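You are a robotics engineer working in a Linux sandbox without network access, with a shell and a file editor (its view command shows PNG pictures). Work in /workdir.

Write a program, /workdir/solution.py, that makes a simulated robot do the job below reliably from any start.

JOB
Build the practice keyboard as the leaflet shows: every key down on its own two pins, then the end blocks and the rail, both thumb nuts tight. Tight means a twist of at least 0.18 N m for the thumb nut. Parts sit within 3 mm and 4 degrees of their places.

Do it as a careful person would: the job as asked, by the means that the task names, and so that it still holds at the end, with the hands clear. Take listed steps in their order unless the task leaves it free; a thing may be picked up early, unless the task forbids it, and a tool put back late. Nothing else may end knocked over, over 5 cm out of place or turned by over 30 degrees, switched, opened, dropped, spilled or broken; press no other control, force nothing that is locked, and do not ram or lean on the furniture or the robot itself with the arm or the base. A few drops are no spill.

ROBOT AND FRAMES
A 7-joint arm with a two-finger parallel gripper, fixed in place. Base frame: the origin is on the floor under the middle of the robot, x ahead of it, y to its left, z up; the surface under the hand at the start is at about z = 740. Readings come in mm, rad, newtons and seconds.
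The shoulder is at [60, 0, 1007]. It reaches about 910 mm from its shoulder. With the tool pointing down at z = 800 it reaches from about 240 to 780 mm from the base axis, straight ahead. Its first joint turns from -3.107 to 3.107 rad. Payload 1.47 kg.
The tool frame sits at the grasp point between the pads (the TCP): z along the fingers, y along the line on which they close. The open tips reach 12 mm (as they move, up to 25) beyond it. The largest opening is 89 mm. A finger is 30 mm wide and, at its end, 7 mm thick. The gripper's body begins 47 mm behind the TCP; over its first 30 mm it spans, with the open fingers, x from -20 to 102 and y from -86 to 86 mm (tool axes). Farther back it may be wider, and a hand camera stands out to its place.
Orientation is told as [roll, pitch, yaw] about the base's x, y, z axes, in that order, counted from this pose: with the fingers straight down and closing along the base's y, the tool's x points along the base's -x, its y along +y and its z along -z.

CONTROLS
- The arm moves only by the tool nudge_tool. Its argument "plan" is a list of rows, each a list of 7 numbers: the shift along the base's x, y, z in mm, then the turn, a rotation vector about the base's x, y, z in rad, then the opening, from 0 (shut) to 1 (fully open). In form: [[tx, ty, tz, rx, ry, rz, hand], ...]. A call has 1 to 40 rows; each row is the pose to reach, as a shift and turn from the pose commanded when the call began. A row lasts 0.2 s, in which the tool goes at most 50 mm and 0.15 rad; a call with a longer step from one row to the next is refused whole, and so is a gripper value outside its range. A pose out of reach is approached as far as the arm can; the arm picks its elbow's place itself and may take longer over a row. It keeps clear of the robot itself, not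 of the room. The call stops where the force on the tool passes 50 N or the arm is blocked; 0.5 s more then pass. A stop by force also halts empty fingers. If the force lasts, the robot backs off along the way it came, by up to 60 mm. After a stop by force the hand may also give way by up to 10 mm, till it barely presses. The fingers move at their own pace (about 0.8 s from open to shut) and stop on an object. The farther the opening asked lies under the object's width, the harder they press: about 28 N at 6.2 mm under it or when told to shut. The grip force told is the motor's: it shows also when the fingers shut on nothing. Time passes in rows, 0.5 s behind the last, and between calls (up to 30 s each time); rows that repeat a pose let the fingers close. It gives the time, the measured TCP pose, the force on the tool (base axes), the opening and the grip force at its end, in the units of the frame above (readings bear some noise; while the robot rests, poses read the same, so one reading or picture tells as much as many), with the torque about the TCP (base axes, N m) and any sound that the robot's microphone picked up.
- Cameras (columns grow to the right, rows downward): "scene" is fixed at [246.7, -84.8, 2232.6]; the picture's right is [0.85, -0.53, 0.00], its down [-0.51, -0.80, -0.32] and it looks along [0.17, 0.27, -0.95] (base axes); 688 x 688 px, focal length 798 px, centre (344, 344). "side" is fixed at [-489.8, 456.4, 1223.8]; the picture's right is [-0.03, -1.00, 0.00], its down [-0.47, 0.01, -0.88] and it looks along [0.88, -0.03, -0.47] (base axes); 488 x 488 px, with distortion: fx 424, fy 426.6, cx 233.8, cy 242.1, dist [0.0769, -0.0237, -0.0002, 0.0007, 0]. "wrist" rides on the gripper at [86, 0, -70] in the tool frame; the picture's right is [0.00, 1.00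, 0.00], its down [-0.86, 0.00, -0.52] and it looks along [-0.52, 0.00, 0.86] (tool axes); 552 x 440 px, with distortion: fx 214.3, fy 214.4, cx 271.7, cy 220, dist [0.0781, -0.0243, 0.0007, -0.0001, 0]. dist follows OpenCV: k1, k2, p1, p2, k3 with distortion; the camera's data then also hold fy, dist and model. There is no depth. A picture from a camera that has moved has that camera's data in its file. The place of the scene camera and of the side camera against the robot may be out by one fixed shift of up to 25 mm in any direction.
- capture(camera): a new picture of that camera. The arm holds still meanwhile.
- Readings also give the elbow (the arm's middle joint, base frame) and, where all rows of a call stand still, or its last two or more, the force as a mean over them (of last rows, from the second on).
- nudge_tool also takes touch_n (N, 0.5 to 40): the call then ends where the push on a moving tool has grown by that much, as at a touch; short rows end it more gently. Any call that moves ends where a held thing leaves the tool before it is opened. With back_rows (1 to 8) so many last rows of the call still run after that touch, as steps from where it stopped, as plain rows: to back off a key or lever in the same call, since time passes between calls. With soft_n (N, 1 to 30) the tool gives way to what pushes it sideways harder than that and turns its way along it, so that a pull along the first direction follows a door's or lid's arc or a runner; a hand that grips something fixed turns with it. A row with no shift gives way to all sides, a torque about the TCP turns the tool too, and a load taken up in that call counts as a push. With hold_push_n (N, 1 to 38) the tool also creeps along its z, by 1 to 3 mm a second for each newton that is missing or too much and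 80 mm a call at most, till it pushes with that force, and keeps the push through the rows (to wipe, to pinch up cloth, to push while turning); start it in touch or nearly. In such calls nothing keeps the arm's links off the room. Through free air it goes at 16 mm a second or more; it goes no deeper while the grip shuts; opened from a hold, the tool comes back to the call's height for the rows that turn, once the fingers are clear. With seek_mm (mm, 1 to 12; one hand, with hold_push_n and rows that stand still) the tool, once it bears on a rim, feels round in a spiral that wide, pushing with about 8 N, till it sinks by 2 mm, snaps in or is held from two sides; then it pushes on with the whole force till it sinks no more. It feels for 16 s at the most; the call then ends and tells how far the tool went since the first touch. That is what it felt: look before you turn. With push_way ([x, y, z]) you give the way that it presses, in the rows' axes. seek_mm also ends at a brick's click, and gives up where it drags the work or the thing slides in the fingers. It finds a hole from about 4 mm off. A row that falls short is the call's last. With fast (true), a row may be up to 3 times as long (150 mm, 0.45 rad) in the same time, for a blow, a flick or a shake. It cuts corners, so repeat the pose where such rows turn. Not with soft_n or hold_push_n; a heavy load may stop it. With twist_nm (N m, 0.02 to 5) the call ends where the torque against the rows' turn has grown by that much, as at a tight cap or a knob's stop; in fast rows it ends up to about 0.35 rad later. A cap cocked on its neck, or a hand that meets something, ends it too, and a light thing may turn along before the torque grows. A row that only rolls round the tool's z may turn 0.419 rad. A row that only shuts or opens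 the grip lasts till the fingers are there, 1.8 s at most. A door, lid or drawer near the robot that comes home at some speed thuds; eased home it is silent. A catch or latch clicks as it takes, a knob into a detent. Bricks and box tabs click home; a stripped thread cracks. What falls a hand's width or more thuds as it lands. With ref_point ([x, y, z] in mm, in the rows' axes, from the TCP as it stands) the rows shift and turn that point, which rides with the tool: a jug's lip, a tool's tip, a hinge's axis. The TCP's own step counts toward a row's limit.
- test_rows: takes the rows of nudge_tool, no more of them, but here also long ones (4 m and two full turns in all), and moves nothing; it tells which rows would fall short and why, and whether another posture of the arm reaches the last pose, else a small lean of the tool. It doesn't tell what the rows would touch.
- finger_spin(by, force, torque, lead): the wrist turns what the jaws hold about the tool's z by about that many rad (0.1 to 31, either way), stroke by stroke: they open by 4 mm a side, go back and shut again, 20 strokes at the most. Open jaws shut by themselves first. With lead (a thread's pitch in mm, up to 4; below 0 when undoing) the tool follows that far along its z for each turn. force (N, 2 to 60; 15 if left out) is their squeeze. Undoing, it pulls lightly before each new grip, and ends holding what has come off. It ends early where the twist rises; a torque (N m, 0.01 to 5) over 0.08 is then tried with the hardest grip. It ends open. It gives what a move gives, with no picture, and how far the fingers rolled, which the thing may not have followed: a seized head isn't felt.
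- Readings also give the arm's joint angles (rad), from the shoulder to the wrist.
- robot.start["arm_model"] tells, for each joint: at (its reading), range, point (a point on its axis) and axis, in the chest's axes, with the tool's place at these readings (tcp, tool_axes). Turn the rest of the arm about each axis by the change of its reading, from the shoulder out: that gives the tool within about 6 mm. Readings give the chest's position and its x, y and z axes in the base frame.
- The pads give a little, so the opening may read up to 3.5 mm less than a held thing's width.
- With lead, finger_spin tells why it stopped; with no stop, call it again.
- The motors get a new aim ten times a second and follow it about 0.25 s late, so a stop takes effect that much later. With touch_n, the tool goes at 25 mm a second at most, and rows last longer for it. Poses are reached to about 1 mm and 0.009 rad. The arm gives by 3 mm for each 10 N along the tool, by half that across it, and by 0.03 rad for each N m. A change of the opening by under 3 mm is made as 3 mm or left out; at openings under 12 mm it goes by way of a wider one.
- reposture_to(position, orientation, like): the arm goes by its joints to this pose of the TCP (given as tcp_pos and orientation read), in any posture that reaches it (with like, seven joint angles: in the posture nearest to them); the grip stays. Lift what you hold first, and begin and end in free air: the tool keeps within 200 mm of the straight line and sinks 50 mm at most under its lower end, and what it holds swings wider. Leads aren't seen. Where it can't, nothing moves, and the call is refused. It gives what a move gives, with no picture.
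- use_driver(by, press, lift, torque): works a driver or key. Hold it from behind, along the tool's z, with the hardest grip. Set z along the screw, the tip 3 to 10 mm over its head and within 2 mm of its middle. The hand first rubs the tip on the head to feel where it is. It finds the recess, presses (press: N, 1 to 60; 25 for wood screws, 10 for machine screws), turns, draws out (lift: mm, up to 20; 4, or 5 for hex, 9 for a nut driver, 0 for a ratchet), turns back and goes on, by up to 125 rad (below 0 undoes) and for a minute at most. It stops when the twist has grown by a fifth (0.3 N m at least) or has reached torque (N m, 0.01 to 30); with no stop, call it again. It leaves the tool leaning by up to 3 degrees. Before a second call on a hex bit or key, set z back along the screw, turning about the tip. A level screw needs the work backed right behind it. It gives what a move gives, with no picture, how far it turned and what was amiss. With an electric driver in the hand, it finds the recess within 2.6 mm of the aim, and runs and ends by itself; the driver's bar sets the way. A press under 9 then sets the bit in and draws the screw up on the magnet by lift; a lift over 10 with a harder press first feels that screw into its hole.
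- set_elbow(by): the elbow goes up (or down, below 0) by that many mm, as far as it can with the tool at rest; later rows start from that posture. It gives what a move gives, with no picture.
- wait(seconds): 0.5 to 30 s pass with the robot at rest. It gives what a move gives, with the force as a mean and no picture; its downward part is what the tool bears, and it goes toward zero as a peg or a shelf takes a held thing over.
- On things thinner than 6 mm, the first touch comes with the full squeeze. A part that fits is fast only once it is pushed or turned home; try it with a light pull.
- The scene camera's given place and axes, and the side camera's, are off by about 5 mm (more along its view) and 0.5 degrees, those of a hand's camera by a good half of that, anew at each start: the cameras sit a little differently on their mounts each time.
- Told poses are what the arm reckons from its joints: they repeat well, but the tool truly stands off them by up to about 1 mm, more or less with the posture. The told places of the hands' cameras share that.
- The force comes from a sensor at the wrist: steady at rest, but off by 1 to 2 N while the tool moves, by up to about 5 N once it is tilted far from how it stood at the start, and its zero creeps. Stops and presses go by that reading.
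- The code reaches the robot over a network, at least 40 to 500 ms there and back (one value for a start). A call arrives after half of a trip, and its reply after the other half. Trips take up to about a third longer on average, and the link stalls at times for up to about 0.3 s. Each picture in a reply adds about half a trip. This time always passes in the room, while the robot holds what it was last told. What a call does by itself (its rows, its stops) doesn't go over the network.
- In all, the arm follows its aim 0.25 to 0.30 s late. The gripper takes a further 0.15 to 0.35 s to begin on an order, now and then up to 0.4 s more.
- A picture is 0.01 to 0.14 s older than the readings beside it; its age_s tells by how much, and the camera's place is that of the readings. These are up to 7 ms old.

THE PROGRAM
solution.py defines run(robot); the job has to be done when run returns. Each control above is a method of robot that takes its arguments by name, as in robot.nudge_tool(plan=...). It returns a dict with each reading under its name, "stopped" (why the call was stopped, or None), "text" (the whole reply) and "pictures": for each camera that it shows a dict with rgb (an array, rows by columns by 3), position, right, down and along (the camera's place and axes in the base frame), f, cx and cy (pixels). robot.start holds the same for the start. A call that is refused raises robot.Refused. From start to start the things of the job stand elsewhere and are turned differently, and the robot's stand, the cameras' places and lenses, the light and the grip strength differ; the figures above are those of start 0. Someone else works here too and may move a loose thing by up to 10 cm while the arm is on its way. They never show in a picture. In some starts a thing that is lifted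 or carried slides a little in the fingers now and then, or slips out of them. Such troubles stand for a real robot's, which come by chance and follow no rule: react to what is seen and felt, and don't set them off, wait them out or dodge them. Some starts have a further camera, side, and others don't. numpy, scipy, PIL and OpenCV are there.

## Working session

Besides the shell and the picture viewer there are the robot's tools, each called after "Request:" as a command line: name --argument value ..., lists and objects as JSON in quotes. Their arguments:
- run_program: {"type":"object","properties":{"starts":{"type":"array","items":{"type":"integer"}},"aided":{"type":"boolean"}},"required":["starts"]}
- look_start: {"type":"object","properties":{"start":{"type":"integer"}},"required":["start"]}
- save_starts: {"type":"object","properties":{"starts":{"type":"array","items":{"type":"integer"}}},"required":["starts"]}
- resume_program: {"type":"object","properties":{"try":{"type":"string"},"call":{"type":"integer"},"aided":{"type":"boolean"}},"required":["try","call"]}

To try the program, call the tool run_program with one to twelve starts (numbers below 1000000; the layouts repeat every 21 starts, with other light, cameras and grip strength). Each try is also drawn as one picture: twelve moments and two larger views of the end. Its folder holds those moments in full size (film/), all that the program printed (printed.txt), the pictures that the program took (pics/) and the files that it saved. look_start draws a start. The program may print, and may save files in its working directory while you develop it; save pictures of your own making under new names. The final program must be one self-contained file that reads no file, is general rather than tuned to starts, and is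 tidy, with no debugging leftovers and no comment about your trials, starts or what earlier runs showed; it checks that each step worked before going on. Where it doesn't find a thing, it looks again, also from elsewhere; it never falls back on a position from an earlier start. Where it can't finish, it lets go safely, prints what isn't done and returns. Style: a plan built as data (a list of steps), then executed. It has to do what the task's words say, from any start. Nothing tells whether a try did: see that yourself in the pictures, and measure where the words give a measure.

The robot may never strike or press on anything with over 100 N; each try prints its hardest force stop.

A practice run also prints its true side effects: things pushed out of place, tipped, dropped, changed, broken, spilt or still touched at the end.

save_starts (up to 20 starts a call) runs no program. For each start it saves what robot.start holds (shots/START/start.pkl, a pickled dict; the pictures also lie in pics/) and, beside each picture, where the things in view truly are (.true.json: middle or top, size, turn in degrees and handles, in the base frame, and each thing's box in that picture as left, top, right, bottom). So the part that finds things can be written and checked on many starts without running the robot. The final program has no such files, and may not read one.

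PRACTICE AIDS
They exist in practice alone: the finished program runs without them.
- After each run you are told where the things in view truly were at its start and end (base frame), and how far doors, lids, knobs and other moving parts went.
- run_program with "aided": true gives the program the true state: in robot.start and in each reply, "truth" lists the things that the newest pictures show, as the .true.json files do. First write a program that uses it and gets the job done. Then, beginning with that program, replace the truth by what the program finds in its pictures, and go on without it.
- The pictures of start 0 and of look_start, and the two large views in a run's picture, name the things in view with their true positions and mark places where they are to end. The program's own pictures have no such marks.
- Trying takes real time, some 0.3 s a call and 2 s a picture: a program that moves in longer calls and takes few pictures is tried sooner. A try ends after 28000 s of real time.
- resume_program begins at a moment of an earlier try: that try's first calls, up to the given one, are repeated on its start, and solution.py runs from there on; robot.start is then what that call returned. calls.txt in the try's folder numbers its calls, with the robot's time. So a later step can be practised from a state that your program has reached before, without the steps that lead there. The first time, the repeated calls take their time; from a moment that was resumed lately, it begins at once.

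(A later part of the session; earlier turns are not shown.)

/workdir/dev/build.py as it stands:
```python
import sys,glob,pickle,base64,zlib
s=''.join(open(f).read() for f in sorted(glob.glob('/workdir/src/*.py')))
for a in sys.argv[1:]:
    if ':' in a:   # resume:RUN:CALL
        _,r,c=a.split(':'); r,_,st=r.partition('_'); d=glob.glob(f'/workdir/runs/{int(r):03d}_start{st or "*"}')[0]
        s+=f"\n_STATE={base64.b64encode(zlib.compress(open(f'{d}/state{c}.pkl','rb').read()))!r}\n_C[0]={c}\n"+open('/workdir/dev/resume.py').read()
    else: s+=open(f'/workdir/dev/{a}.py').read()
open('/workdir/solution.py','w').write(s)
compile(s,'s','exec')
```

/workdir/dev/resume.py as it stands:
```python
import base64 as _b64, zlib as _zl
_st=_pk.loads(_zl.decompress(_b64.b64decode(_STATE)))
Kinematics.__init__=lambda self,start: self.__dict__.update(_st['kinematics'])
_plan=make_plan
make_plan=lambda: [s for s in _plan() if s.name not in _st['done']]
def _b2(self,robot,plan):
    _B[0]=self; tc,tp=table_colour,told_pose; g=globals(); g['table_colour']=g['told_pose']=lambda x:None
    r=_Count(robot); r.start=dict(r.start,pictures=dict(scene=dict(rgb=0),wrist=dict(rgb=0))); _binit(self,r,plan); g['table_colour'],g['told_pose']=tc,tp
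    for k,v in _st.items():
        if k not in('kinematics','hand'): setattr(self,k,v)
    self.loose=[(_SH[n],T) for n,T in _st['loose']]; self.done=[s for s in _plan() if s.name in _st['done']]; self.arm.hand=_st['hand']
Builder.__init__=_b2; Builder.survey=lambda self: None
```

Request:
run_program --starts '[300,301,302,303,304,305,306,307,308,309,310,311]'

```text
start 300: the program ran to its end; ended at 1735 s after 700 calls; force stops 0; side effects: none; picture: runs/035_start300/film.png
truly, at the start (base frame, mm): key bed middle [413.0, 438.0, 776.0], turned -45.0 degrees; red dot piano key middle [208.0, 588.0, 750.0], turned -157.0 degrees; orange dot piano key middle [589.0, 271.0, 750.0], turned 44.0 degrees; yellow dot piano key middle [283.0, 225.0, 750.0], turned 51.0 degrees; green dot piano key middle [246.0, 682.0, 750.0], turned -135.0 degrees; blue dot piano key middle [20.0, 535.0, 750.0], turned 26.0 degrees; purple dot piano key middle [762.0, 35.0, 750.0], turned -99.0 degrees; pink dot piano key middle [77.0, 695.0, 750.0], turned 139.0 degrees; wide red dot piano key middle [680.0, 300.0, 750.0], turned 43.0 degrees; black piano key middle [132.0, 441.0, 755.0], turned 152.0 degrees; black piano key middle [294.0, 759.0, 755.0], turned -135.0 degrees; black piano key middle [478.0, 89.0, 755.0], turned 49.0 degrees; black piano key middle [562.0, 216.0, 755.0], turned 64.0 degrees; black piano key middle [487.0, 199.0, 755.0], turned 58.0 degrees; end block middle [3.0, 739.0, 755.0], turned -41.0 degrees; end block middle [873.0, 166.0, 755.0], turned -154.0 degrees
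truly, at the end (base frame, mm): key bed middle [413.0, 438.0, 776.0], turned -45.0 degrees; red dot piano key middle [355.0, 496.0, 772.0], turned -45.0 degrees; orange dot piano key middle [371.0, 480.0, 772.0], turned -45.0 degrees; yellow dot piano key middle [388.0, 463.0, 772.0], turned -45.0 degrees; green dot piano key middle [404.0, 446.0, 772.0], turned -45.0 degrees; blue dot piano key middle [421.0, 430.0, 772.0], turned -45.0 degrees; purple dot piano key middle [437.0, 413.0, 772.0], turned -45.0 degrees; pink dot piano key middle [454.0, 397.0, 772.0], turned -45.0 degrees; wide red dot piano key middle [471.0, 380.0, 772.0], turned -45.0 degrees; black piano key middle [429.0, 459.0, 777.0], turned -45.0 degrees; black piano key middle [448.0, 440.0, 777.0], turned -45.0 degrees; black piano key middle [467.0, 421.0, 777.0], turned -45.0 degrees; black piano key middle [400.0, 488.0, 777.0], turned -45.0 degrees; black piano key middle [380.0, 509.0, 777.0], turned -45.0 degrees; end block middle [335.0, 517.0, 770.0], turned -45.0 degrees; end block middle [491.0, 360.0, 770.0], turned -45.0 degrees
key C: a move was stopped: stopped in row 5: the held thing left the tool; the commanded pose is now the measured one
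key A sharp: a move was stopped: stopped in row 5: the held thing left the tool; the commanded pose is now the measured one
The keyboard is built.

start 301: the program ran to its end; ended at 1403 s after 555 calls; force stops 0; side effects: none; picture: runs/035_start301/film.png
truly, at the start (base frame, mm): key bed middle [460.0, 56.0, 776.0], turned -87.0 degrees; red dot piano key middle [395.0, 332.0, 750.0], turned 178.0 degrees; orange dot piano key middle [495.0, -223.0, 750.0], turned -1.0 degrees; yellow dot piano key middle [333.0, -233.0, 750.0], turned 1.0 degrees; green dot piano key middle [679.0, 326.0, 750.0], turned -103.0 degrees; blue dot piano key middle [279.0, 392.0, 750.0], turned -177.0 degrees; purple dot piano key middle [399.0, -197.0, 750.0], turned 6.0 degrees; pink dot piano key middle [473.0, 304.0, 750.0], turned 163.0 degrees; wide red dot piano key middle [561.0, -372.0, 750.0], turned -97.0 degrees; black piano key middle [354.0, 279.0, 755.0], turned 175.0 degrees; black piano key middle [630.0, 204.0, 755.0], turned -177.0 degrees; black piano key middle [261.0, -233.0, 755.0], turned 0.0 degrees; black piano key middle [627.0, -118.0, 755.0], turned -29.0 degrees; black piano key middle [451.0, -201.0, 755.0], turned -5.0 degrees; end block middle [478.0, 530.0, 755.0], turned -129.0 degrees; end block middle [602.0, -470.0, 755.0], turned 116.0 degrees
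truly, at the end (base frame, mm): key bed middle [459.0, 56.0, 776.0], turned -87.0 degrees; red dot piano key middle [455.0, 138.0, 772.0], turned -87.0 degrees; orange dot piano key middle [456.0, 114.0, 772.0], turned -87.0 degrees; yellow dot piano key middle [457.0, 91.0, 772.0], turned -87.0 degrees; green dot piano key middle [458.0, 67.0, 772.0], turned -87.0 degrees; blue dot piano key middle [460.0, 44.0, 772.0], turned -87.0 degrees; purple dot piano key middle [461.0, 20.0, 772.0], turned -87.0 degrees; pink dot piano key middle [462.0, -3.0, 772.0], turned -87.0 degrees; wide red dot piano key middle [463.0, -27.0, 772.0], turned -87.0 degrees; black piano key middle [485.0, 60.0, 777.0], turned -87.0 degrees; black piano key middle [482.0, 130.0, 777.0], turned -87.0 degrees; black piano key middle [487.0, 7.0, 777.0], turned -87.0 degrees; black piano key middle [483.0, 102.0, 777.0], turned -87.0 degrees; black piano key middle [487.0, 34.0, 777.0], turned -87.0 degrees; end block middle [453.0, 166.0, 770.0], turned -87.0 degrees; end block middle [463.0, -54.0, 770.0], turned -87.0 degrees
key G: it is no longer where it was seen
The keyboard is built.

start 302: the program ran to its end; ended at 2074 s after 771 calls; force stops 0; side effects: none; picture: runs/035_start302/film.png
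truly, at the start (base frame, mm): key bed middle [524.0, 135.0, 776.0], turned -90.0 degrees; red dot piano key middle [465.0, 640.0, 750.0], turned 177.0 degrees; orange dot piano key middle [550.0, -104.0, 750.0], turned 150.0 degrees; yellow dot piano key middle [384.0, -132.0, 750.0], turned 4.0 degrees; green dot piano key middle [628.0, 427.0, 750.0], turned 179.0 degrees; blue dot piano key middle [367.0, 444.0, 750.0], turned 176.0 degrees; purple dot piano key middle [293.0, -112.0, 750.0], turned 179.0 degrees; pink dot piano key middle [300.0, 391.0, 750.0], turned 1.0 degrees; wide red dot piano key middle [646.0, -120.0, 750.0], turned 0.0 degrees; black piano key middle [685.0, 350.0, 755.0], turned -175.0 degrees; black piano key middle [457.0, 473.0, 755.0], turned -132.0 degrees; black piano key middle [337.0, -92.0, 755.0], turned -2.0 degrees; black piano key middle [706.0, -257.0, 755.0], turned -160.0 degrees; black piano key middle [583.0, -304.0, 755.0], turned 63.0 degrees; end block middle [617.0, 651.0, 755.0], turned -9.0 degrees; end block middle [447.0, -273.0, 755.0], turned -9.0 degrees
truly, at the end (base frame, mm): key bed middle [523.0, 143.0, 776.0], turned -91.0 degrees; red dot piano key middle [524.0, 225.0, 772.0], turned -91.0 degrees; orange dot piano key middle [524.0, 201.0, 772.0], turned -91.0 degrees; yellow dot piano key middle [524.0, 178.0, 772.0], turned -91.0 degrees; green dot piano key middle [523.0, 154.0, 772.0], turned -91.0 degrees; blue dot piano key middle [523.0, 131.0, 772.0], turned -91.0 degrees; purple dot piano key middle [522.0, 108.0, 772.0], turned -91.0 degrees; pink dot piano key middle [523.0, 84.0, 772.0], turned -91.0 degrees; wide red dot piano key middle [522.0, 61.0, 772.0], turned -91.0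 degrees; black piano key middle [549.0, 92.0, 777.0], turned -91.0 degrees; black piano key middle [550.0, 187.0, 777.0], turned -91.0 degrees; black piano key middle [550.0, 215.0, 777.0], turned -91.0 degrees; black piano key middle [549.0, 146.0, 777.0], turned -91.0 degrees; black piano key middle [549.0, 119.0, 777.0], turned -91.0 degrees; end block middle [520.0, 33.0, 770.0], turned -91.0 degrees; end block middle [525.0, 253.0, 770.0], turned -91.0 degrees
key A sharp: no black key is to be seen upright on the table
key A sharp: no black key is to be seen upright on the table
key A sharp: no black key is to be seen upright on the table
left end block: it has slipped out of the fingers
The keyboard is built.

start 303: the program ran to its end; ended at 1345 s after 591 calls; force stops 0; side effects: none; picture: runs/035_start303/film.png
truly, at the start (base frame, mm): key bed middle [417.0, 348.0, 776.0], turned -44.0 degrees; red dot piano key middle [187.0, 493.0, 750.0], turned -148.0 degrees; orange dot piano key middle [814.0, 15.0, 750.0], turned -47.0 degrees; yellow dot piano key middle [537.0, 96.0, 750.0], turned 48.0 degrees; green dot piano key middle [344.0, 647.0, 750.0], turned -135.0 degrees; blue dot piano key middle [127.0, 415.0, 750.0], turned -126.0 degrees; purple dot piano key middle [571.0, 150.0, 750.0], turned 53.0 degrees; pink dot piano key middle [245.0, 527.0, 750.0], turned -135.0 degrees; wide red dot piano key middle [753.0, 184.0, 750.0], turned 134.0 degrees; black piano key middle [-9.0, 660.0, 755.0], turned 70.0 degrees; black piano key middle [293.0, 577.0, 755.0], turned -113.0 degrees; black piano key middle [489.0, 54.0, 755.0], turned -149.0 degrees; black piano key middle [642.0, 231.0, 755.0], turned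 60.0 degrees; black piano key middle [628.0, 398.0, 755.0], turned -140.0 degrees; end block middle [157.0, 654.0, 755.0], turned -48.0 degrees; end block middle [756.0, 99.0, 755.0], turned -47.0 degrees
truly, at the end (base frame, mm): key bed middle [417.0, 348.0, 776.0], turned -44.0 degrees; red dot piano key middle [358.0, 406.0, 772.0], turned -44.0 degrees; orange dot piano key middle [375.0, 389.0, 772.0], turned -44.0 degrees; yellow dot piano key middle [392.0, 373.0, 772.0], turned -44.0 degrees; green dot piano key middle [409.0, 357.0, 772.0], turned -44.0 degrees; blue dot piano key middle [426.0, 340.0, 772.0], turned -44.0 degrees; purple dot piano key middle [443.0, 324.0, 772.0], turned -44.0 degrees; pink dot piano key middle [460.0, 308.0, 772.0], turned -44.0 degrees; wide red dot piano key middle [477.0, 291.0, 772.0], turned -44.0 degrees; black piano key middle [472.0, 333.0, 777.0], turned -44.0 degrees; black piano key middle [434.0, 370.0, 777.0], turned -44.0 degrees; black piano key middle [453.0, 351.0, 777.0], turned -44.0 degrees; black piano key middle [404.0, 398.0, 777.0], turned -44.0 degrees; black piano key middle [383.0, 418.0, 777.0], turned -44.0 degrees; end block middle [338.0, 425.0, 770.0], turned -44.0 degrees; end block middle [497.0, 272.0, 770.0], turned -44.0 degrees
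The keyboard is built.

start 304: the program ran to its end; ended at 1527 s after 845 calls; force stops 0; side effects: none; picture: runs/035_start304/film.png
truly, at the start (base frame, mm): key bed middle [403.0, 380.0, 776.0], turned -49.0 degrees; red dot piano key middle [-37.0, 714.0, 750.0], turned -8.0 degrees; orange dot piano key middle [615.0, 169.0, 750.0], turned 48.0 degrees; yellow dot piano key middle [491.0, 58.0, 750.0], turned 38.0 degrees; green dot piano key middle [333.0, 695.0, 750.0], turned -42.0 degrees; blue dot piano key middle [-20.0, 484.0, 750.0], turned -135.0 degrees; purple dot piano key middle [507.0, 118.0, 750.0], turned 46.0 degrees; pink dot piano key middle [230.0, 569.0, 750.0], turned 43.0 degrees; wide red dot piano key middle [695.0, 262.0, 750.0], turned 48.0 degrees; black piano key middle [90.0, 452.0, 755.0], turned 27.0 degrees; black piano key middle [176.0, 468.0, 755.0], turned 50.0 degrees; black piano key middle [372.0, 85.0, 755.0], turned 54.0 degrees; black piano key middle [639.0, 248.0, 755.0], turned 36.0 degrees; black piano key middle [525.0, 168.0, 755.0], turned 37.0 degrees; end block middle [183.0, 768.0, 755.0], turned -146.0 degrees; end block middle [751.0, 19.0, 755.0], turned 111.0 degrees
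truly, at the end (base frame, mm): key bed middle [402.0, 380.0, 776.0], turned -49.0 degrees; red dot piano key middle [348.0, 441.0, 772.0], turned -49.0 degrees; orange dot piano key middle [364.0, 424.0, 772.0], turned -49.0 degrees; yellow dot piano key middle [380.0, 407.0, 772.0], turned -49.0 degrees; green dot piano key middle [395.0, 389.0, 772.0], turned -49.0 degrees; blue dot piano key middle [411.0, 371.0, 772.0], turned -49.0 degrees; purple dot piano key middle [426.0, 353.0, 772.0], turned -49.0 degrees; pink dot piano key middle [442.0, 336.0, 772.0], turned -48.0 degrees; wide red dot piano key middle [693.0, 99.0, 767.0], turned -69.0 degrees; black piano key middle [90.0, 451.0, 755.0], turned 27.0 degrees; black piano key middle [177.0, 467.0, 755.0], turned 50.0 degrees; black piano key middle [372.0, 85.0, 755.0], turned 54.0 degrees; black piano key middle [639.0, 248.0, 755.0], turned 36.0 degrees; black piano key middle [525.0, 168.0, 755.0], turned 37.0 degrees; end block middle [183.0, 768.0, 755.0], turned -146.0 degrees; end block middle [752.0, 19.0, 755.0], turned 111.0 degrees
key high C: a move was stopped: stopped in row 5: the held thing left the tool; the commanded pose is now the measured one
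key high C: it can't be put down
key high C: it can't be put down
key high C: it can't be put down
key high C: it can't be put down
key high C: it can't be put down
key high C: it can't be put down
key high C: it can't be put down
key high C: it can't be put down
key high C: it can't be put down
key high C: it can't be put down
key high C: it can't be put down
withdrawal: it can't be put down
withdrawal: it can't be put down
Not done: key high C, key C sharp, key D sharp, key F sharp, key G sharp, key A sharp, left end block, right end block, rail, left thumb nut, right thumb nut

start 305: the program ran to its end; ended at 1346 s after 575 calls; force stops 0; side effects: none; picture: runs/035_start305/film.png
truly, at the start (base frame, mm): key bed middle [503.0, -38.0, 776.0], turned 9.0 degrees; red dot piano key middle [402.0, 219.0, 750.0], turned 180.0 degrees; orange dot piano key middle [668.0, -454.0, 750.0], turned -13.0 degrees; yellow dot piano key middle [335.0, -368.0, 750.0], turned -5.0 degrees; green dot piano key middle [595.0, 310.0, 750.0], turned 83.0 degrees; blue dot piano key middle [322.0, 240.0, 750.0], turned 25.0 degrees; purple dot piano key middle [389.0, -304.0, 750.0], turned 2.0 degrees; pink dot piano key middle [454.0, 251.0, 750.0], turned -175.0 degrees; wide red dot piano key middle [592.0, -336.0, 750.0], turned -2.0 degrees; black piano key middle [616.0, 161.0, 755.0], turned 145.0 degrees; black piano key middle [530.0, 171.0, 755.0], turned 165.0 degrees; black piano key middle [268.0, -325.0, 755.0], turned -3.0 degrees; black piano key middle [535.0, -303.0, 755.0], turned 6.0 degrees; black piano key middle [469.0, -337.0, 755.0], turned -25.0 degrees; end block middle [406.0, 482.0, 755.0], turned -4.0 degrees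; end block middle [482.0, -556.0, 755.0], turned 39.0 degrees
truly, at the end (base frame, mm): key bed middle [502.0, -38.0, 776.0], turned 9.0 degrees; red dot piano key middle [421.0, -51.0, 772.0], turned 9.0 degrees; orange dot piano key middle [444.0, -47.0, 772.0], turned 9.0 degrees; yellow dot piano key middle [468.0, -44.0, 772.0], turned 9.0 degrees; green dot piano key middle [491.0, -40.0, 772.0], turned 9.0 degrees; blue dot piano key middle [514.0, -36.0, 772.0], turned 9.0 degrees; purple dot piano key middle [537.0, -33.0, 772.0], turned 9.0 degrees; pink dot piano key middle [560.0, -28.0, 772.0], turned 9.0 degrees; wide red dot piano key middle [584.0, -25.0, 772.0], turned 9.0 degrees; black piano key middle [454.0, -19.0, 777.0], turned 9.0 degrees; black piano key middle [426.0, -24.0, 777.0], turned 9.0 degrees; black piano key middle [548.0, -4.0, 777.0], turned 9.0 degrees; black piano key middle [495.0, -12.0, 777.0], turned 9.0 degrees; black piano key middle [521.0, -8.0, 777.0], turned 9.0 degrees; end block middle [611.0, -21.0, 770.0], turned 9.0 degrees; end block middle [394.0, -56.0, 770.0], turned 10.0 degrees
key G: it is no longer where it was seen
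key A: a move was stopped: stopped in row 5: the held thing left the tool; the commanded pose is now the measured one
The keyboard is built.

start 306: the program ran to its end; ended at 1339 s after 608 calls; force stops 0; side effects: none; picture: runs/035_start306/film.png
truly, at the start (base frame, mm): key bed middle [472.0, 337.0, 776.0], turned -132.0 degrees; red dot piano key middle [205.0, 496.0, 750.0], turned 12.0 degrees; orange dot piano key middle [643.0, 192.0, 750.0], turned 44.0 degrees; yellow dot piano key middle [506.0, 47.0, 750.0], turned 45.0 degrees; green dot piano key middle [281.0, 589.0, 750.0], turned -128.0 degrees; blue dot piano key middle [158.0, 393.0, 750.0], turned -127.0 degrees; purple dot piano key middle [573.0, 50.0, 750.0], turned 51.0 degrees; pink dot piano key middle [111.0, 768.0, 750.0], turned -73.0 degrees; wide red dot piano key middle [715.0, 210.0, 750.0], turned 48.0 degrees; black piano key middle [83.0, 540.0, 755.0], turned -39.0 degrees; black piano key middle [318.0, 691.0, 755.0], turned -12.0 degrees; black piano key middle [505.0, -48.0, 755.0], turned -102.0 degrees; black piano key middle [778.0, 259.0, 755.0], turned -144.0 degrees; black piano key middle [606.0, 172.0, 755.0], turned 43.0 degrees; end block middle [141.0, 665.0, 755.0], turned -47.0 degrees; end block middle [760.0, 31.0, 755.0], turned -39.0 degrees
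truly, at the end (base frame, mm): key bed middle [471.0, 338.0, 776.0], turned -132.0 degrees; red dot piano key middle [526.0, 399.0, 772.0], turned -132.0 degrees; orange dot piano key middle [511.0, 382.0, 772.0], turned -132.0 degrees; yellow dot piano key middle [495.0, 364.0, 772.0], turned -132.0 degrees; green dot piano key middle [479.0, 347.0, 772.0], turned -132.0 degrees; blue dot piano key middle [463.0, 329.0, 772.0], turned -132.0 degrees; purple dot piano key middle [448.0, 312.0, 772.0], turned -132.0 degrees; pink dot piano key middle [432.0, 294.0, 772.0], turned -132.0 degrees; wide red dot piano key middle [416.0, 277.0, 772.0], turned -132.0 degrees; black piano key middle [457.0, 283.0, 777.0], turned -132.0 degrees; black piano key middle [475.0, 303.0, 777.0], turned -132.0 degrees; black piano key middle [521.0, 353.0, 777.0], turned -132.0 degrees; black piano key middle [493.0, 322.0, 777.0], turned -132.0 degrees; black piano key middle [540.0, 374.0, 777.0], turned -132.0 degrees; end block middle [397.0, 256.0, 770.0], turned -132.0 degrees; end block middle [545.0, 420.0, 770.0], turned -132.0 degrees
key high C: it is no longer where it was seen
The keyboard is built.

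start 307: the program ran to its end; ended at 1479 s after 624 calls; force stops 0; side effects: none; picture: runs/035_start307/film.png
truly, at the start (base frame, mm): key bed middle [537.0, -43.0, 776.0], turned 86.0 degrees; red dot piano key middle [435.0, 220.0, 750.0], turned -177.0 degrees; orange dot piano key middle [602.0, -326.0, 750.0], turned -166.0 degrees; yellow dot piano key middle [338.0, -314.0, 750.0], turned -4.0 degrees; green dot piano key middle [578.0, 235.0, 750.0], turned -9.0 degrees; blue dot piano key middle [265.0, 215.0, 750.0], turned 179.0 degrees; purple dot piano key middle [397.0, -318.0, 750.0], turned -2.0 degrees; pink dot piano key middle [334.0, 338.0, 750.0], turned 2.0 degrees; wide red dot piano key middle [801.0, -305.0, 750.0], turned 69.0 degrees; black piano key middle [615.0, 491.0, 755.0], turned 19.0 degrees; black piano key middle [495.0, 232.0, 755.0], turned 163.0 degrees; black piano key middle [283.0, -341.0, 755.0], turned 3.0 degrees; black piano key middle [526.0, -483.0, 755.0], turned -62.0 degrees; black piano key middle [501.0, -299.0, 755.0], turned 33.0 degrees; end block middle [542.0, 366.0, 755.0], turned -90.0 degrees; end block middle [609.0, -564.0, 755.0], turned -88.0 degrees
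truly, at the end (base frame, mm): key bed middle [536.0, -43.0, 776.0], turned 86.0 degrees; red dot piano key middle [531.0, -125.0, 772.0], turned 86.0 degrees; orange dot piano key middle [532.0, -101.0, 772.0], turned 86.0 degrees; yellow dot piano key middle [533.0, -78.0, 772.0], turned 86.0 degrees; green dot piano key middle [535.0, -54.0, 772.0], turned 86.0 degrees; blue dot piano key middle [537.0, -31.0, 772.0], turned 86.0 degrees; purple dot piano key middle [539.0, -8.0, 772.0], turned 85.0 degrees; pink dot piano key middle [541.0, 16.0, 772.0], turned 86.0 degrees; wide red dot piano key middle [542.0, 40.0, 772.0], turned 86.0 degrees; black piano key middle [514.0, 10.0, 777.0], turned 85.0 degrees; black piano key middle [507.0, -85.0, 777.0], turned 86.0 degrees; black piano key middle [511.0, -44.0, 777.0], turned 86.0 degrees; black piano key middle [512.0, -17.0, 777.0], turned 86.0 degrees; black piano key middle [505.0, -113.0, 777.0], turned 86.0 degrees; end block middle [528.0, -152.0, 770.0], turned 86.0 degrees; end block middle [545.0, 67.0, 770.0], turned 85.0 degrees
The keyboard is built.

start 308: the program ran to its end; ended at 1322 s after 599 calls; force stops 0; side effects: none; picture: runs/035_start308/film.png
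truly, at the start (base frame, mm): key bed middle [475.0, -200.0, 776.0], turned -90.0 degrees; red dot piano key middle [400.0, 108.0, 750.0], turned 179.0 degrees; orange dot piano key middle [504.0, -452.0, 750.0], turned -1.0 degrees; yellow dot piano key middle [652.0, -460.0, 750.0], turned -177.0 degrees; green dot piano key middle [690.0, 195.0, 750.0], turned -91.0 degrees; blue dot piano key middle [277.0, 97.0, 750.0], turned 174.0 degrees; purple dot piano key middle [408.0, -502.0, 750.0], turned -2.0 degrees; pink dot piano key middle [457.0, 161.0, 750.0], turned -173.0 degrees; wide red dot piano key middle [588.0, -469.0, 750.0], turned 5.0 degrees; black piano key middle [344.0, 111.0, 755.0], turned -16.0 degrees; black piano key middle [549.0, 58.0, 755.0], turned 175.0 degrees; black piano key middle [459.0, -614.0, 755.0], turned -179.0 degrees; black piano key middle [466.0, -423.0, 755.0], turned -3.0 degrees; black piano key middle [308.0, -531.0, 755.0], turned 42.0 degrees; end block middle [419.0, 360.0, 755.0], turned 44.0 degrees; end block middle [576.0, -680.0, 755.0], turned 69.0 degrees
truly, at the end (base frame, mm): key bed middle [475.0, -200.0, 776.0], turned -90.0 degrees; red dot piano key middle [475.0, -118.0, 772.0], turned -90.0 degrees; orange dot piano key middle [475.0, -141.0, 772.0], turned -90.0 degrees; yellow dot piano key middle [475.0, -165.0, 772.0], turned -90.0 degrees; green dot piano key middle [475.0, -188.0, 772.0], turned -90.0 degrees; blue dot piano key middle [475.0, -212.0, 772.0], turned -90.0 degrees; purple dot piano key middle [475.0, -235.0, 772.0], turned -90.0 degrees; pink dot piano key middle [475.0, -259.0, 772.0], turned -90.0 degrees; wide red dot piano key middle [475.0, -282.0, 772.0],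 turned -90.0 degrees; black piano key middle [501.0, -197.0, 777.0], turned -90.0 degrees; black piano key middle [501.0, -155.0, 777.0], turned -90.0 degrees; black piano key middle [501.0, -250.0, 777.0], turned -90.0 degrees; black piano key middle [501.0, -127.0, 777.0], turned -90.0 degrees; black piano key middle [501.0, -224.0, 777.0], turned -90.0 degrees; end block middle [475.0, -310.0, 770.0], turned -90.0 degrees; end block middle [475.0, -91.0, 770.0], turned -90.0 degrees
The keyboard is built.

start 309: the program ran to its end; ended at 1583 s after 684 calls; force stops 0; side effects: none; picture: runs/035_start309/film.png
truly, at the start (base frame, mm): key bed middle [295.0, 422.0, 776.0], turned -53.0 degrees; red dot piano key middle [64.0, 564.0, 750.0], turned -134.0 degrees; orange dot piano key middle [606.0, 36.0, 750.0], turned -42.0 degrees; yellow dot piano key middle [400.0, 153.0, 750.0], turned 45.0 degrees; green dot piano key middle [146.0, 681.0, 750.0], turned -142.0 degrees; blue dot piano key middle [22.0, 439.0, 750.0], turned -138.0 degrees; purple dot piano key middle [448.0, 203.0, 750.0], turned 63.0 degrees; pink dot piano key middle [107.0, 640.0, 750.0], turned -139.0 degrees; wide red dot piano key middle [577.0, 337.0, 750.0], turned 45.0 degrees; black piano key middle [30.0, 515.0, 755.0], turned -147.0 degrees; black piano key middle [282.0, 822.0, 755.0], turned -33.0 degrees; black piano key middle [424.0, 43.0, 755.0], turned -141.0 degrees; black piano key middle [478.0, 281.0, 755.0], turned 51.0 degrees; black piano key middle [640.0, 364.0, 755.0], turned 50.0 degrees; end block middle [-73.0, 743.0, 755.0], turned -79.0 degrees; end block middle [607.0, 163.0, 755.0], turned -43.0 degrees
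truly, at the end (base frame, mm): key bed middle [295.0, 422.0, 776.0], turned -53.0 degrees; red dot piano key middle [246.0, 488.0, 772.0], turned -53.0 degrees; orange dot piano key middle [260.0, 469.0, 772.0], turned -53.0 degrees; yellow dot piano key middle [274.0, 450.0, 772.0], turned -53.0 degrees; green dot piano key middle [288.0, 431.0, 772.0], turned -53.0 degrees; blue dot piano key middle [302.0, 412.0, 772.0], turned -53.0 degrees; purple dot piano key middle [316.0, 393.0, 772.0], turned -54.0 degrees; pink dot piano key middle [331.0, 374.0, 772.0], turned -53.0 degrees; wide red dot piano key middle [344.0, 356.0, 772.0], turned -54.0 degrees; black piano key middle [290.0, 473.0, 777.0], turned -53.0 degrees; black piano key middle [330.0, 419.0, 777.0], turned -54.0 degrees; black piano key middle [346.0, 397.0, 777.0], turned -54.0 degrees; black piano key middle [273.0, 496.0, 777.0], turned -53.0 degrees; black piano key middle [314.0, 440.0, 777.0], turned -53.0 degrees; end block middle [361.0, 333.0, 770.0], turned -53.0 degrees; end block middle [229.0, 510.0, 770.0], turned -53.0 degrees
key C: a move was stopped: stopped in row 5: the held thing left the tool; the commanded pose is now the measured one
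key C: a move was stopped: stopped in row 5: the held thing left the tool; the commanded pose is now the measured one
The keyboard is built.

start 310: the program ran to its end; ended at 1260 s after 531 calls; force stops 0; side effects: none; picture: runs/035_start310/film.png
truly, at the start (base frame, mm): key bed middle [496.0, 19.0, 776.0], turned -92.0 degrees; red dot piano key middle [409.0, 281.0, 750.0], turned 177.0 degrees; orange dot piano key middle [240.0, -169.0, 750.0], turned 6.0 degrees; yellow dot piano key middle [361.0, -290.0, 750.0], turned -12.0 degrees; green dot piano key middle [596.0, 269.0, 750.0], turned -176.0 degrees; blue dot piano key middle [284.0, 306.0, 750.0], turned -12.0 degrees; purple dot piano key middle [487.0, -282.0, 750.0], turned -6.0 degrees; pink dot piano key middle [470.0, 265.0, 750.0], turned -174.0 degrees; wide red dot piano key middle [437.0, -479.0, 750.0], turned 117.0 degrees; black piano key middle [354.0, 229.0, 755.0], turned 178.0 degrees; black piano key middle [534.0, 263.0, 755.0], turned -167.0 degrees; black piano key middle [298.0, -296.0, 755.0], turned -5.0 degrees; black piano key middle [567.0, -244.0, 755.0], turned -26.0 degrees; black piano key middle [423.0, -231.0, 755.0], turned -2.0 degrees; end block middle [538.0, 455.0, 755.0], turned 121.0 degrees; end block middle [609.0, -421.0, 755.0], turned -28.0 degrees
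truly, at the end (base frame, mm): key bed middle [496.0, 19.0, 776.0], turned -93.0 degrees; red dot piano key middle [500.0, 101.0, 772.0], turned -93.0 degrees; orange dot piano key middle [499.0, 77.0, 772.0], turned -93.0 degrees; yellow dot piano key middle [498.0, 54.0, 772.0], turned -93.0 degrees; green dot piano key middle [497.0, 30.0, 772.0], turned -93.0 degrees; blue dot piano key middle [495.0, 7.0, 772.0], turned -93.0 degrees; purple dot piano key middle [495.0, -16.0, 772.0], turned -93.0 degrees; pink dot piano key middle [493.0, -40.0, 772.0], turned -93.0 degrees; wide red dot piano key middle [492.0, -63.0, 772.0], turned -93.0 degrees; black piano key middle [525.0, 62.0, 777.0], turned -93.0 degrees; black piano key middle [526.0, 90.0, 777.0], turned -93.0 degrees; black piano key middle [520.0, -33.0, 777.0], turned -93.0 degrees; black piano key middle [522.0, -6.0, 777.0], turned -93.0 degrees; black piano key middle [523.0, 20.0, 777.0], turned -93.0 degrees; end block middle [502.0, 129.0, 770.0], turned -93.0 degrees; end block middle [491.0, -92.0, 770.0], turned -93.0 degrees
The keyboard is built.

start 311: the program ran to its end; ended at 1368 s after 614 calls; force stops 0; side effects: none; picture: runs/035_start311/film.png
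truly, at the start (base frame, mm): key bed middle [260.0, -421.0, 776.0], turned -132.0 degrees; red dot piano key middle [404.0, -165.0, 750.0], turned 135.0 degrees; orange dot piano key middle [83.0, -623.0, 750.0], turned -32.0 degrees; yellow dot piano key middle [-7.0, -489.0, 750.0], turned -48.0 degrees; green dot piano key middle [626.0, -368.0, 750.0], turned 122.0 degrees; blue dot piano key middle [460.0, -16.0, 750.0], turned 118.0 degrees; purple dot piano key middle [11.0, -538.0, 750.0], turned -47.0 degrees; pink dot piano key middle [452.0, -196.0, 750.0], turned 140.0 degrees; wide red dot piano key middle [153.0, -699.0, 750.0], turned -46.0 degrees; black piano key middle [331.0, -160.0, 755.0], turned -64.0 degrees; black piano key middle [470.0, -328.0, 755.0], turned 174.0 degrees; black piano key middle [-23.0, -443.0, 755.0], turned -41.0 degrees; black piano key middle [132.0, -660.0, 755.0], turned -50.0 degrees; black piano key middle [60.0, -553.0, 755.0], turned -42.0 degrees; end block middle [655.0, -101.0, 755.0], turned -8.0 degrees; end block middle [-82.0, -698.0, 755.0], turned -136.0 degrees
truly, at the end (base frame, mm): key bed middle [261.0, -421.0, 776.0], turned -132.0 degrees; red dot piano key middle [316.0, -360.0, 772.0], turned -133.0 degrees; orange dot piano key middle [300.0, -377.0, 772.0], turned -133.0 degrees; yellow dot piano key middle [284.0, -395.0, 772.0], turned -133.0 degrees; green dot piano key middle [268.0, -412.0, 772.0], turned -133.0 degrees; blue dot piano key middle [253.0, -430.0, 772.0], turned -133.0 degrees; purple dot piano key middle [237.0, -447.0, 772.0], turned -133.0 degrees; pink dot piano key middle [221.0, -465.0, 772.0], turned -132.0 degrees; wide red dot piano key middle [205.0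, -481.0, 772.0], turned -132.0 degrees; black piano key middle [282.0, -436.0, 777.0], turned -133.0 degrees; black piano key middle [329.0, -385.0, 777.0], turned -132.0 degrees; black piano key middle [246.0, -476.0, 777.0], turned -133.0 degrees; black piano key middle [264.0, -456.0, 777.0], turned -132.0 degrees; black piano key middle [310.0, -406.0, 777.0], turned -132.0 degrees; end block middle [186.0, -502.0, 770.0], turned -132.0 degrees; end block middle [334.0, -339.0, 770.0], turned -132.0 degrees
key C: it is no longer where it was seen
The keyboard is built.
```

```bash
cd /workdir
ls runs/035_start304 runs/035_start304/pics | head -8; grep -n "" runs/035_start304/calls.txt | sed -n 225,300p | cut -c1-150
```

```text
runs/035_start304:
calls.txt
film
film.png
pics
printed.txt
solution.py

225:225 427.6 s nudge_tool
226:226 429.3 s nudge_tool
227:227 433.9 s nudge_tool
228:228 434.2 s capture
229:229 438.0 s nudge_tool
230:230 439.4 s nudge_tool
231:231 439.7 s capture
232:232 441.0 s nudge_tool
233:233 443.2 s nudge_tool
234:234 445.1 s nudge_tool
235:235 446.5 s nudge_tool
236:236 448.4 s nudge_tool
237:237 448.7 s capture
238:238 452.6 s nudge_tool
239:239 452.9 s capture
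240:240 455.5 s nudge_tool
241:241 455.8 s capture
242:242 457.4 s nudge_tool
243:243 463.3 s nudge_tool
244:244 463.6 s capture
245:245 465.5 s nudge_tool
246:246 466.9 s nudge_tool
247:247 468.7 s nudge_tool
248:248 469.0 s capture
249:249 471.8 s nudge_tool
250:250 473.5 s nudge_tool
251:251 476.9 s nudge_tool
252:252 478.6 s nudge_tool
253:253 483.7 s nudge_tool
254:254 484.0 s capture
255:255 486.6 s nudge_tool
256:256 488.1 s nudge_tool
257:257 488.4 s capture
258:258 489.7 s nudge_tool
259:259 491.9 s nudge_tool
260:260 493.8 s nudge_tool
261:261 495.2 s nudge_tool
262:262 497.0 s nudge_tool
263:263 498.2 s nudge_tool
264:264 500.1 s nudge_tool
265:265 503.1 s nudge_tool
266:266 503.4 s capture
267:267 508.2 s nudge_tool
268:268 508.4 s capture
269:269 512.4 s nudge_tool
270:270 512.6 s capture
271:271 516.7 s nudge_tool
272:272 517.0 s capture
273:273 536.7 s nudge_tool
274:274 538.2 s nudge_tool
275:275 540.6 s nudge_tool
276:276 542.5 s nudge_tool
277:277 544.7 s nudge_tool
278:278 546.1 s nudge_tool
279:279 547.9 s nudge_tool
280:280 548.2 s capture
281:281 548.8 s capture
282:282 553.1 s nudge_tool
283:283 553.4 s capture
284:284 554.6 s nudge_tool
285:285 558.9 s nudge_tool
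286:286 563.7 s nudge_tool
287:287 565.5 s nudge_tool
288:288 568.0 s nudge_tool
289:289 572.2 s nudge_tool
290:290 574.1 s reposture_to
291:291 575.6 s nudge_tool
292:292 575.9 s capture
293:293 580.6 s nudge_tool
294:294 580.9 s capture
295:295 584.8 s nudge_tool
296:296 585.0 s capture
297:297 588.9 s nudge_tool
298:298 589.2 s capture
299:299 607.7 s nudge_tool
300:300 609.2 s nudge_tool
```

View /workdir/runs/035_start304/film.png

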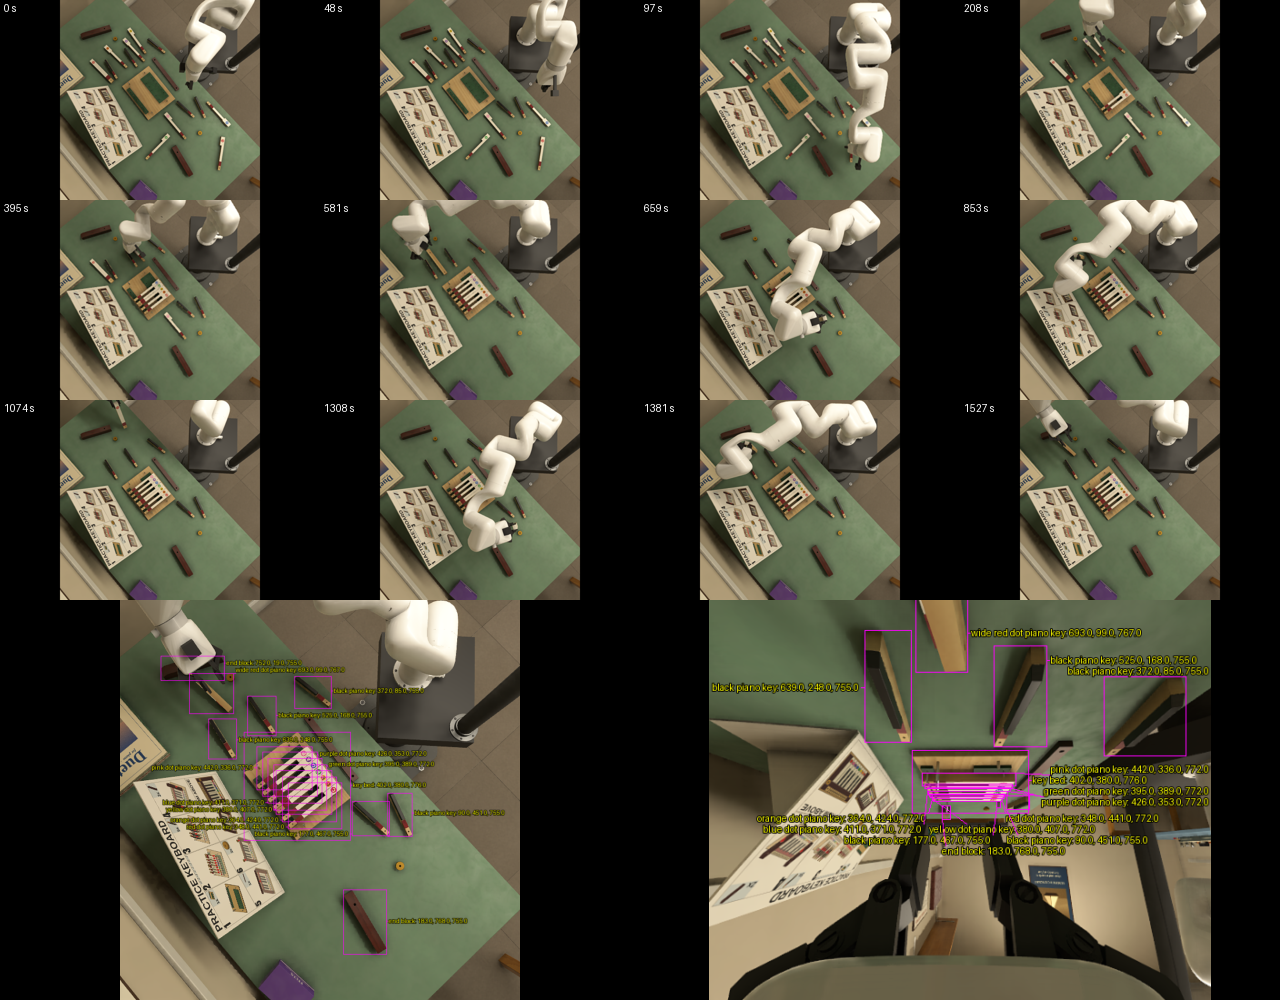

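```bash
cd /workdir; sed -n 300,352p runs/035_start304/calls.txt | awk '{printf "%s:%s:%s ",$1,$2,substr($4,1,3)}'; echo; ls runs/035_start304/pics | grep png | awk -F_ '$1>=280 && $1<=365' | tr '\n' ' '; cat dev/mont.py | head -20
```

```text
300:609.2:nud 301:611.4:nud 302:613.3:nud 303:615.5:nud 304:616.9:nud 305:618.6:nud 306:618.9:cap 307:619.4:cap 308:628.7:nud 309:629.0:cap 310:631.5:nud 311:631.8:cap 312:636.3:nud 313:636.6:cap 314:639.8:nud 315:640.1:cap 316:643.0:nud 317:643.3:cap 318:645.7:nud 319:646.0:cap 320:651.2:nud 321:651.5:cap 322:656.6:nud 323:656.9:cap 324:658.4:nud 325:658.7:cap 326:665.4:nud 327:665.7:cap 328:668.3:nud 329:668.6:cap 330:674.4:nud 331:674.6:cap 332:677.3:nud 333:677.6:cap 334:682.6:nud 335:682.9:cap 336:684.2:nud 337:685.4:nud 338:687.1:nud 339:689.5:nud 340:689.8:cap 341:691.1:nud 342:692.4:nud 343:694.0:nud 344:696.8:nud 345:697.1:cap 346:698.4:nud 347:699.7:nud 348:701.4:nud 349:703.7:nud 350:704.0:cap 351:705.3:nud 352:706.6:nud 
283_wrist.png 287_wrist.png 293_wrist.png 297_wrist.png 306_wrist.png 308_wrist.png 310_wrist.png 313_wrist.png 322_wrist.png 323_scene.png 325_wrist.png 334_wrist.png 337_wrist.png 339_wrist.png 341_wrist.png 350_wrist.png 351_scene.png 353_wrist.png 355_wrist.png 357_wrist.png 359_wrist.png 361_wrist.png 363_wrist.png 365_wrist.png import sys,cv2,numpy as np
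def mont(ims,out,cols=2,scale=1):
    ims=[cv2.imread(i) if isinstance(i,str) else i for i in ims]
    h=max(i.shape[0] for i in ims); w=max(i.shape[1] for i in ims)
    ims=[cv2.copyMakeBorder(i,0,h-i.shape[0],0,w-i.shape[1],cv2.BORDER_CONSTANT) for i in ims]
    while len(ims)%cols: ims.append(np.zeros_like(ims[0]))
    m=np.vstack([np.hstack(ims[k:k+cols]) for k in range(0,len(ims),cols)])
    if scale!=1: m=cv2.resize(m,None,fx=scale,fy=scale,interpolation=cv2.INTER_CUBIC if scale>1 else cv2.INTER_AREA)
    cv2.imwrite(out,m)
if __name__=='__main__':
    mont(sys.argv[3:],'/workdir/pics/m.png',int(sys.argv[1]),float(sys.argv[2]))
```

```bash
cd /workdir/runs/035_start304/pics; python3 /workdir/dev/mont.py 4 0.6 313_wrist.png 322_wrist.png 325_wrist.png 341_wrist.png 350_wrist.png 353_wrist.png 355_wrist.png 357_wrist.png 359_wrist.png 361_wrist.png 363_wrist.png 365_wrist.png; cd /workdir; python3 dev/build.py debug
```

```text
(no output)
```

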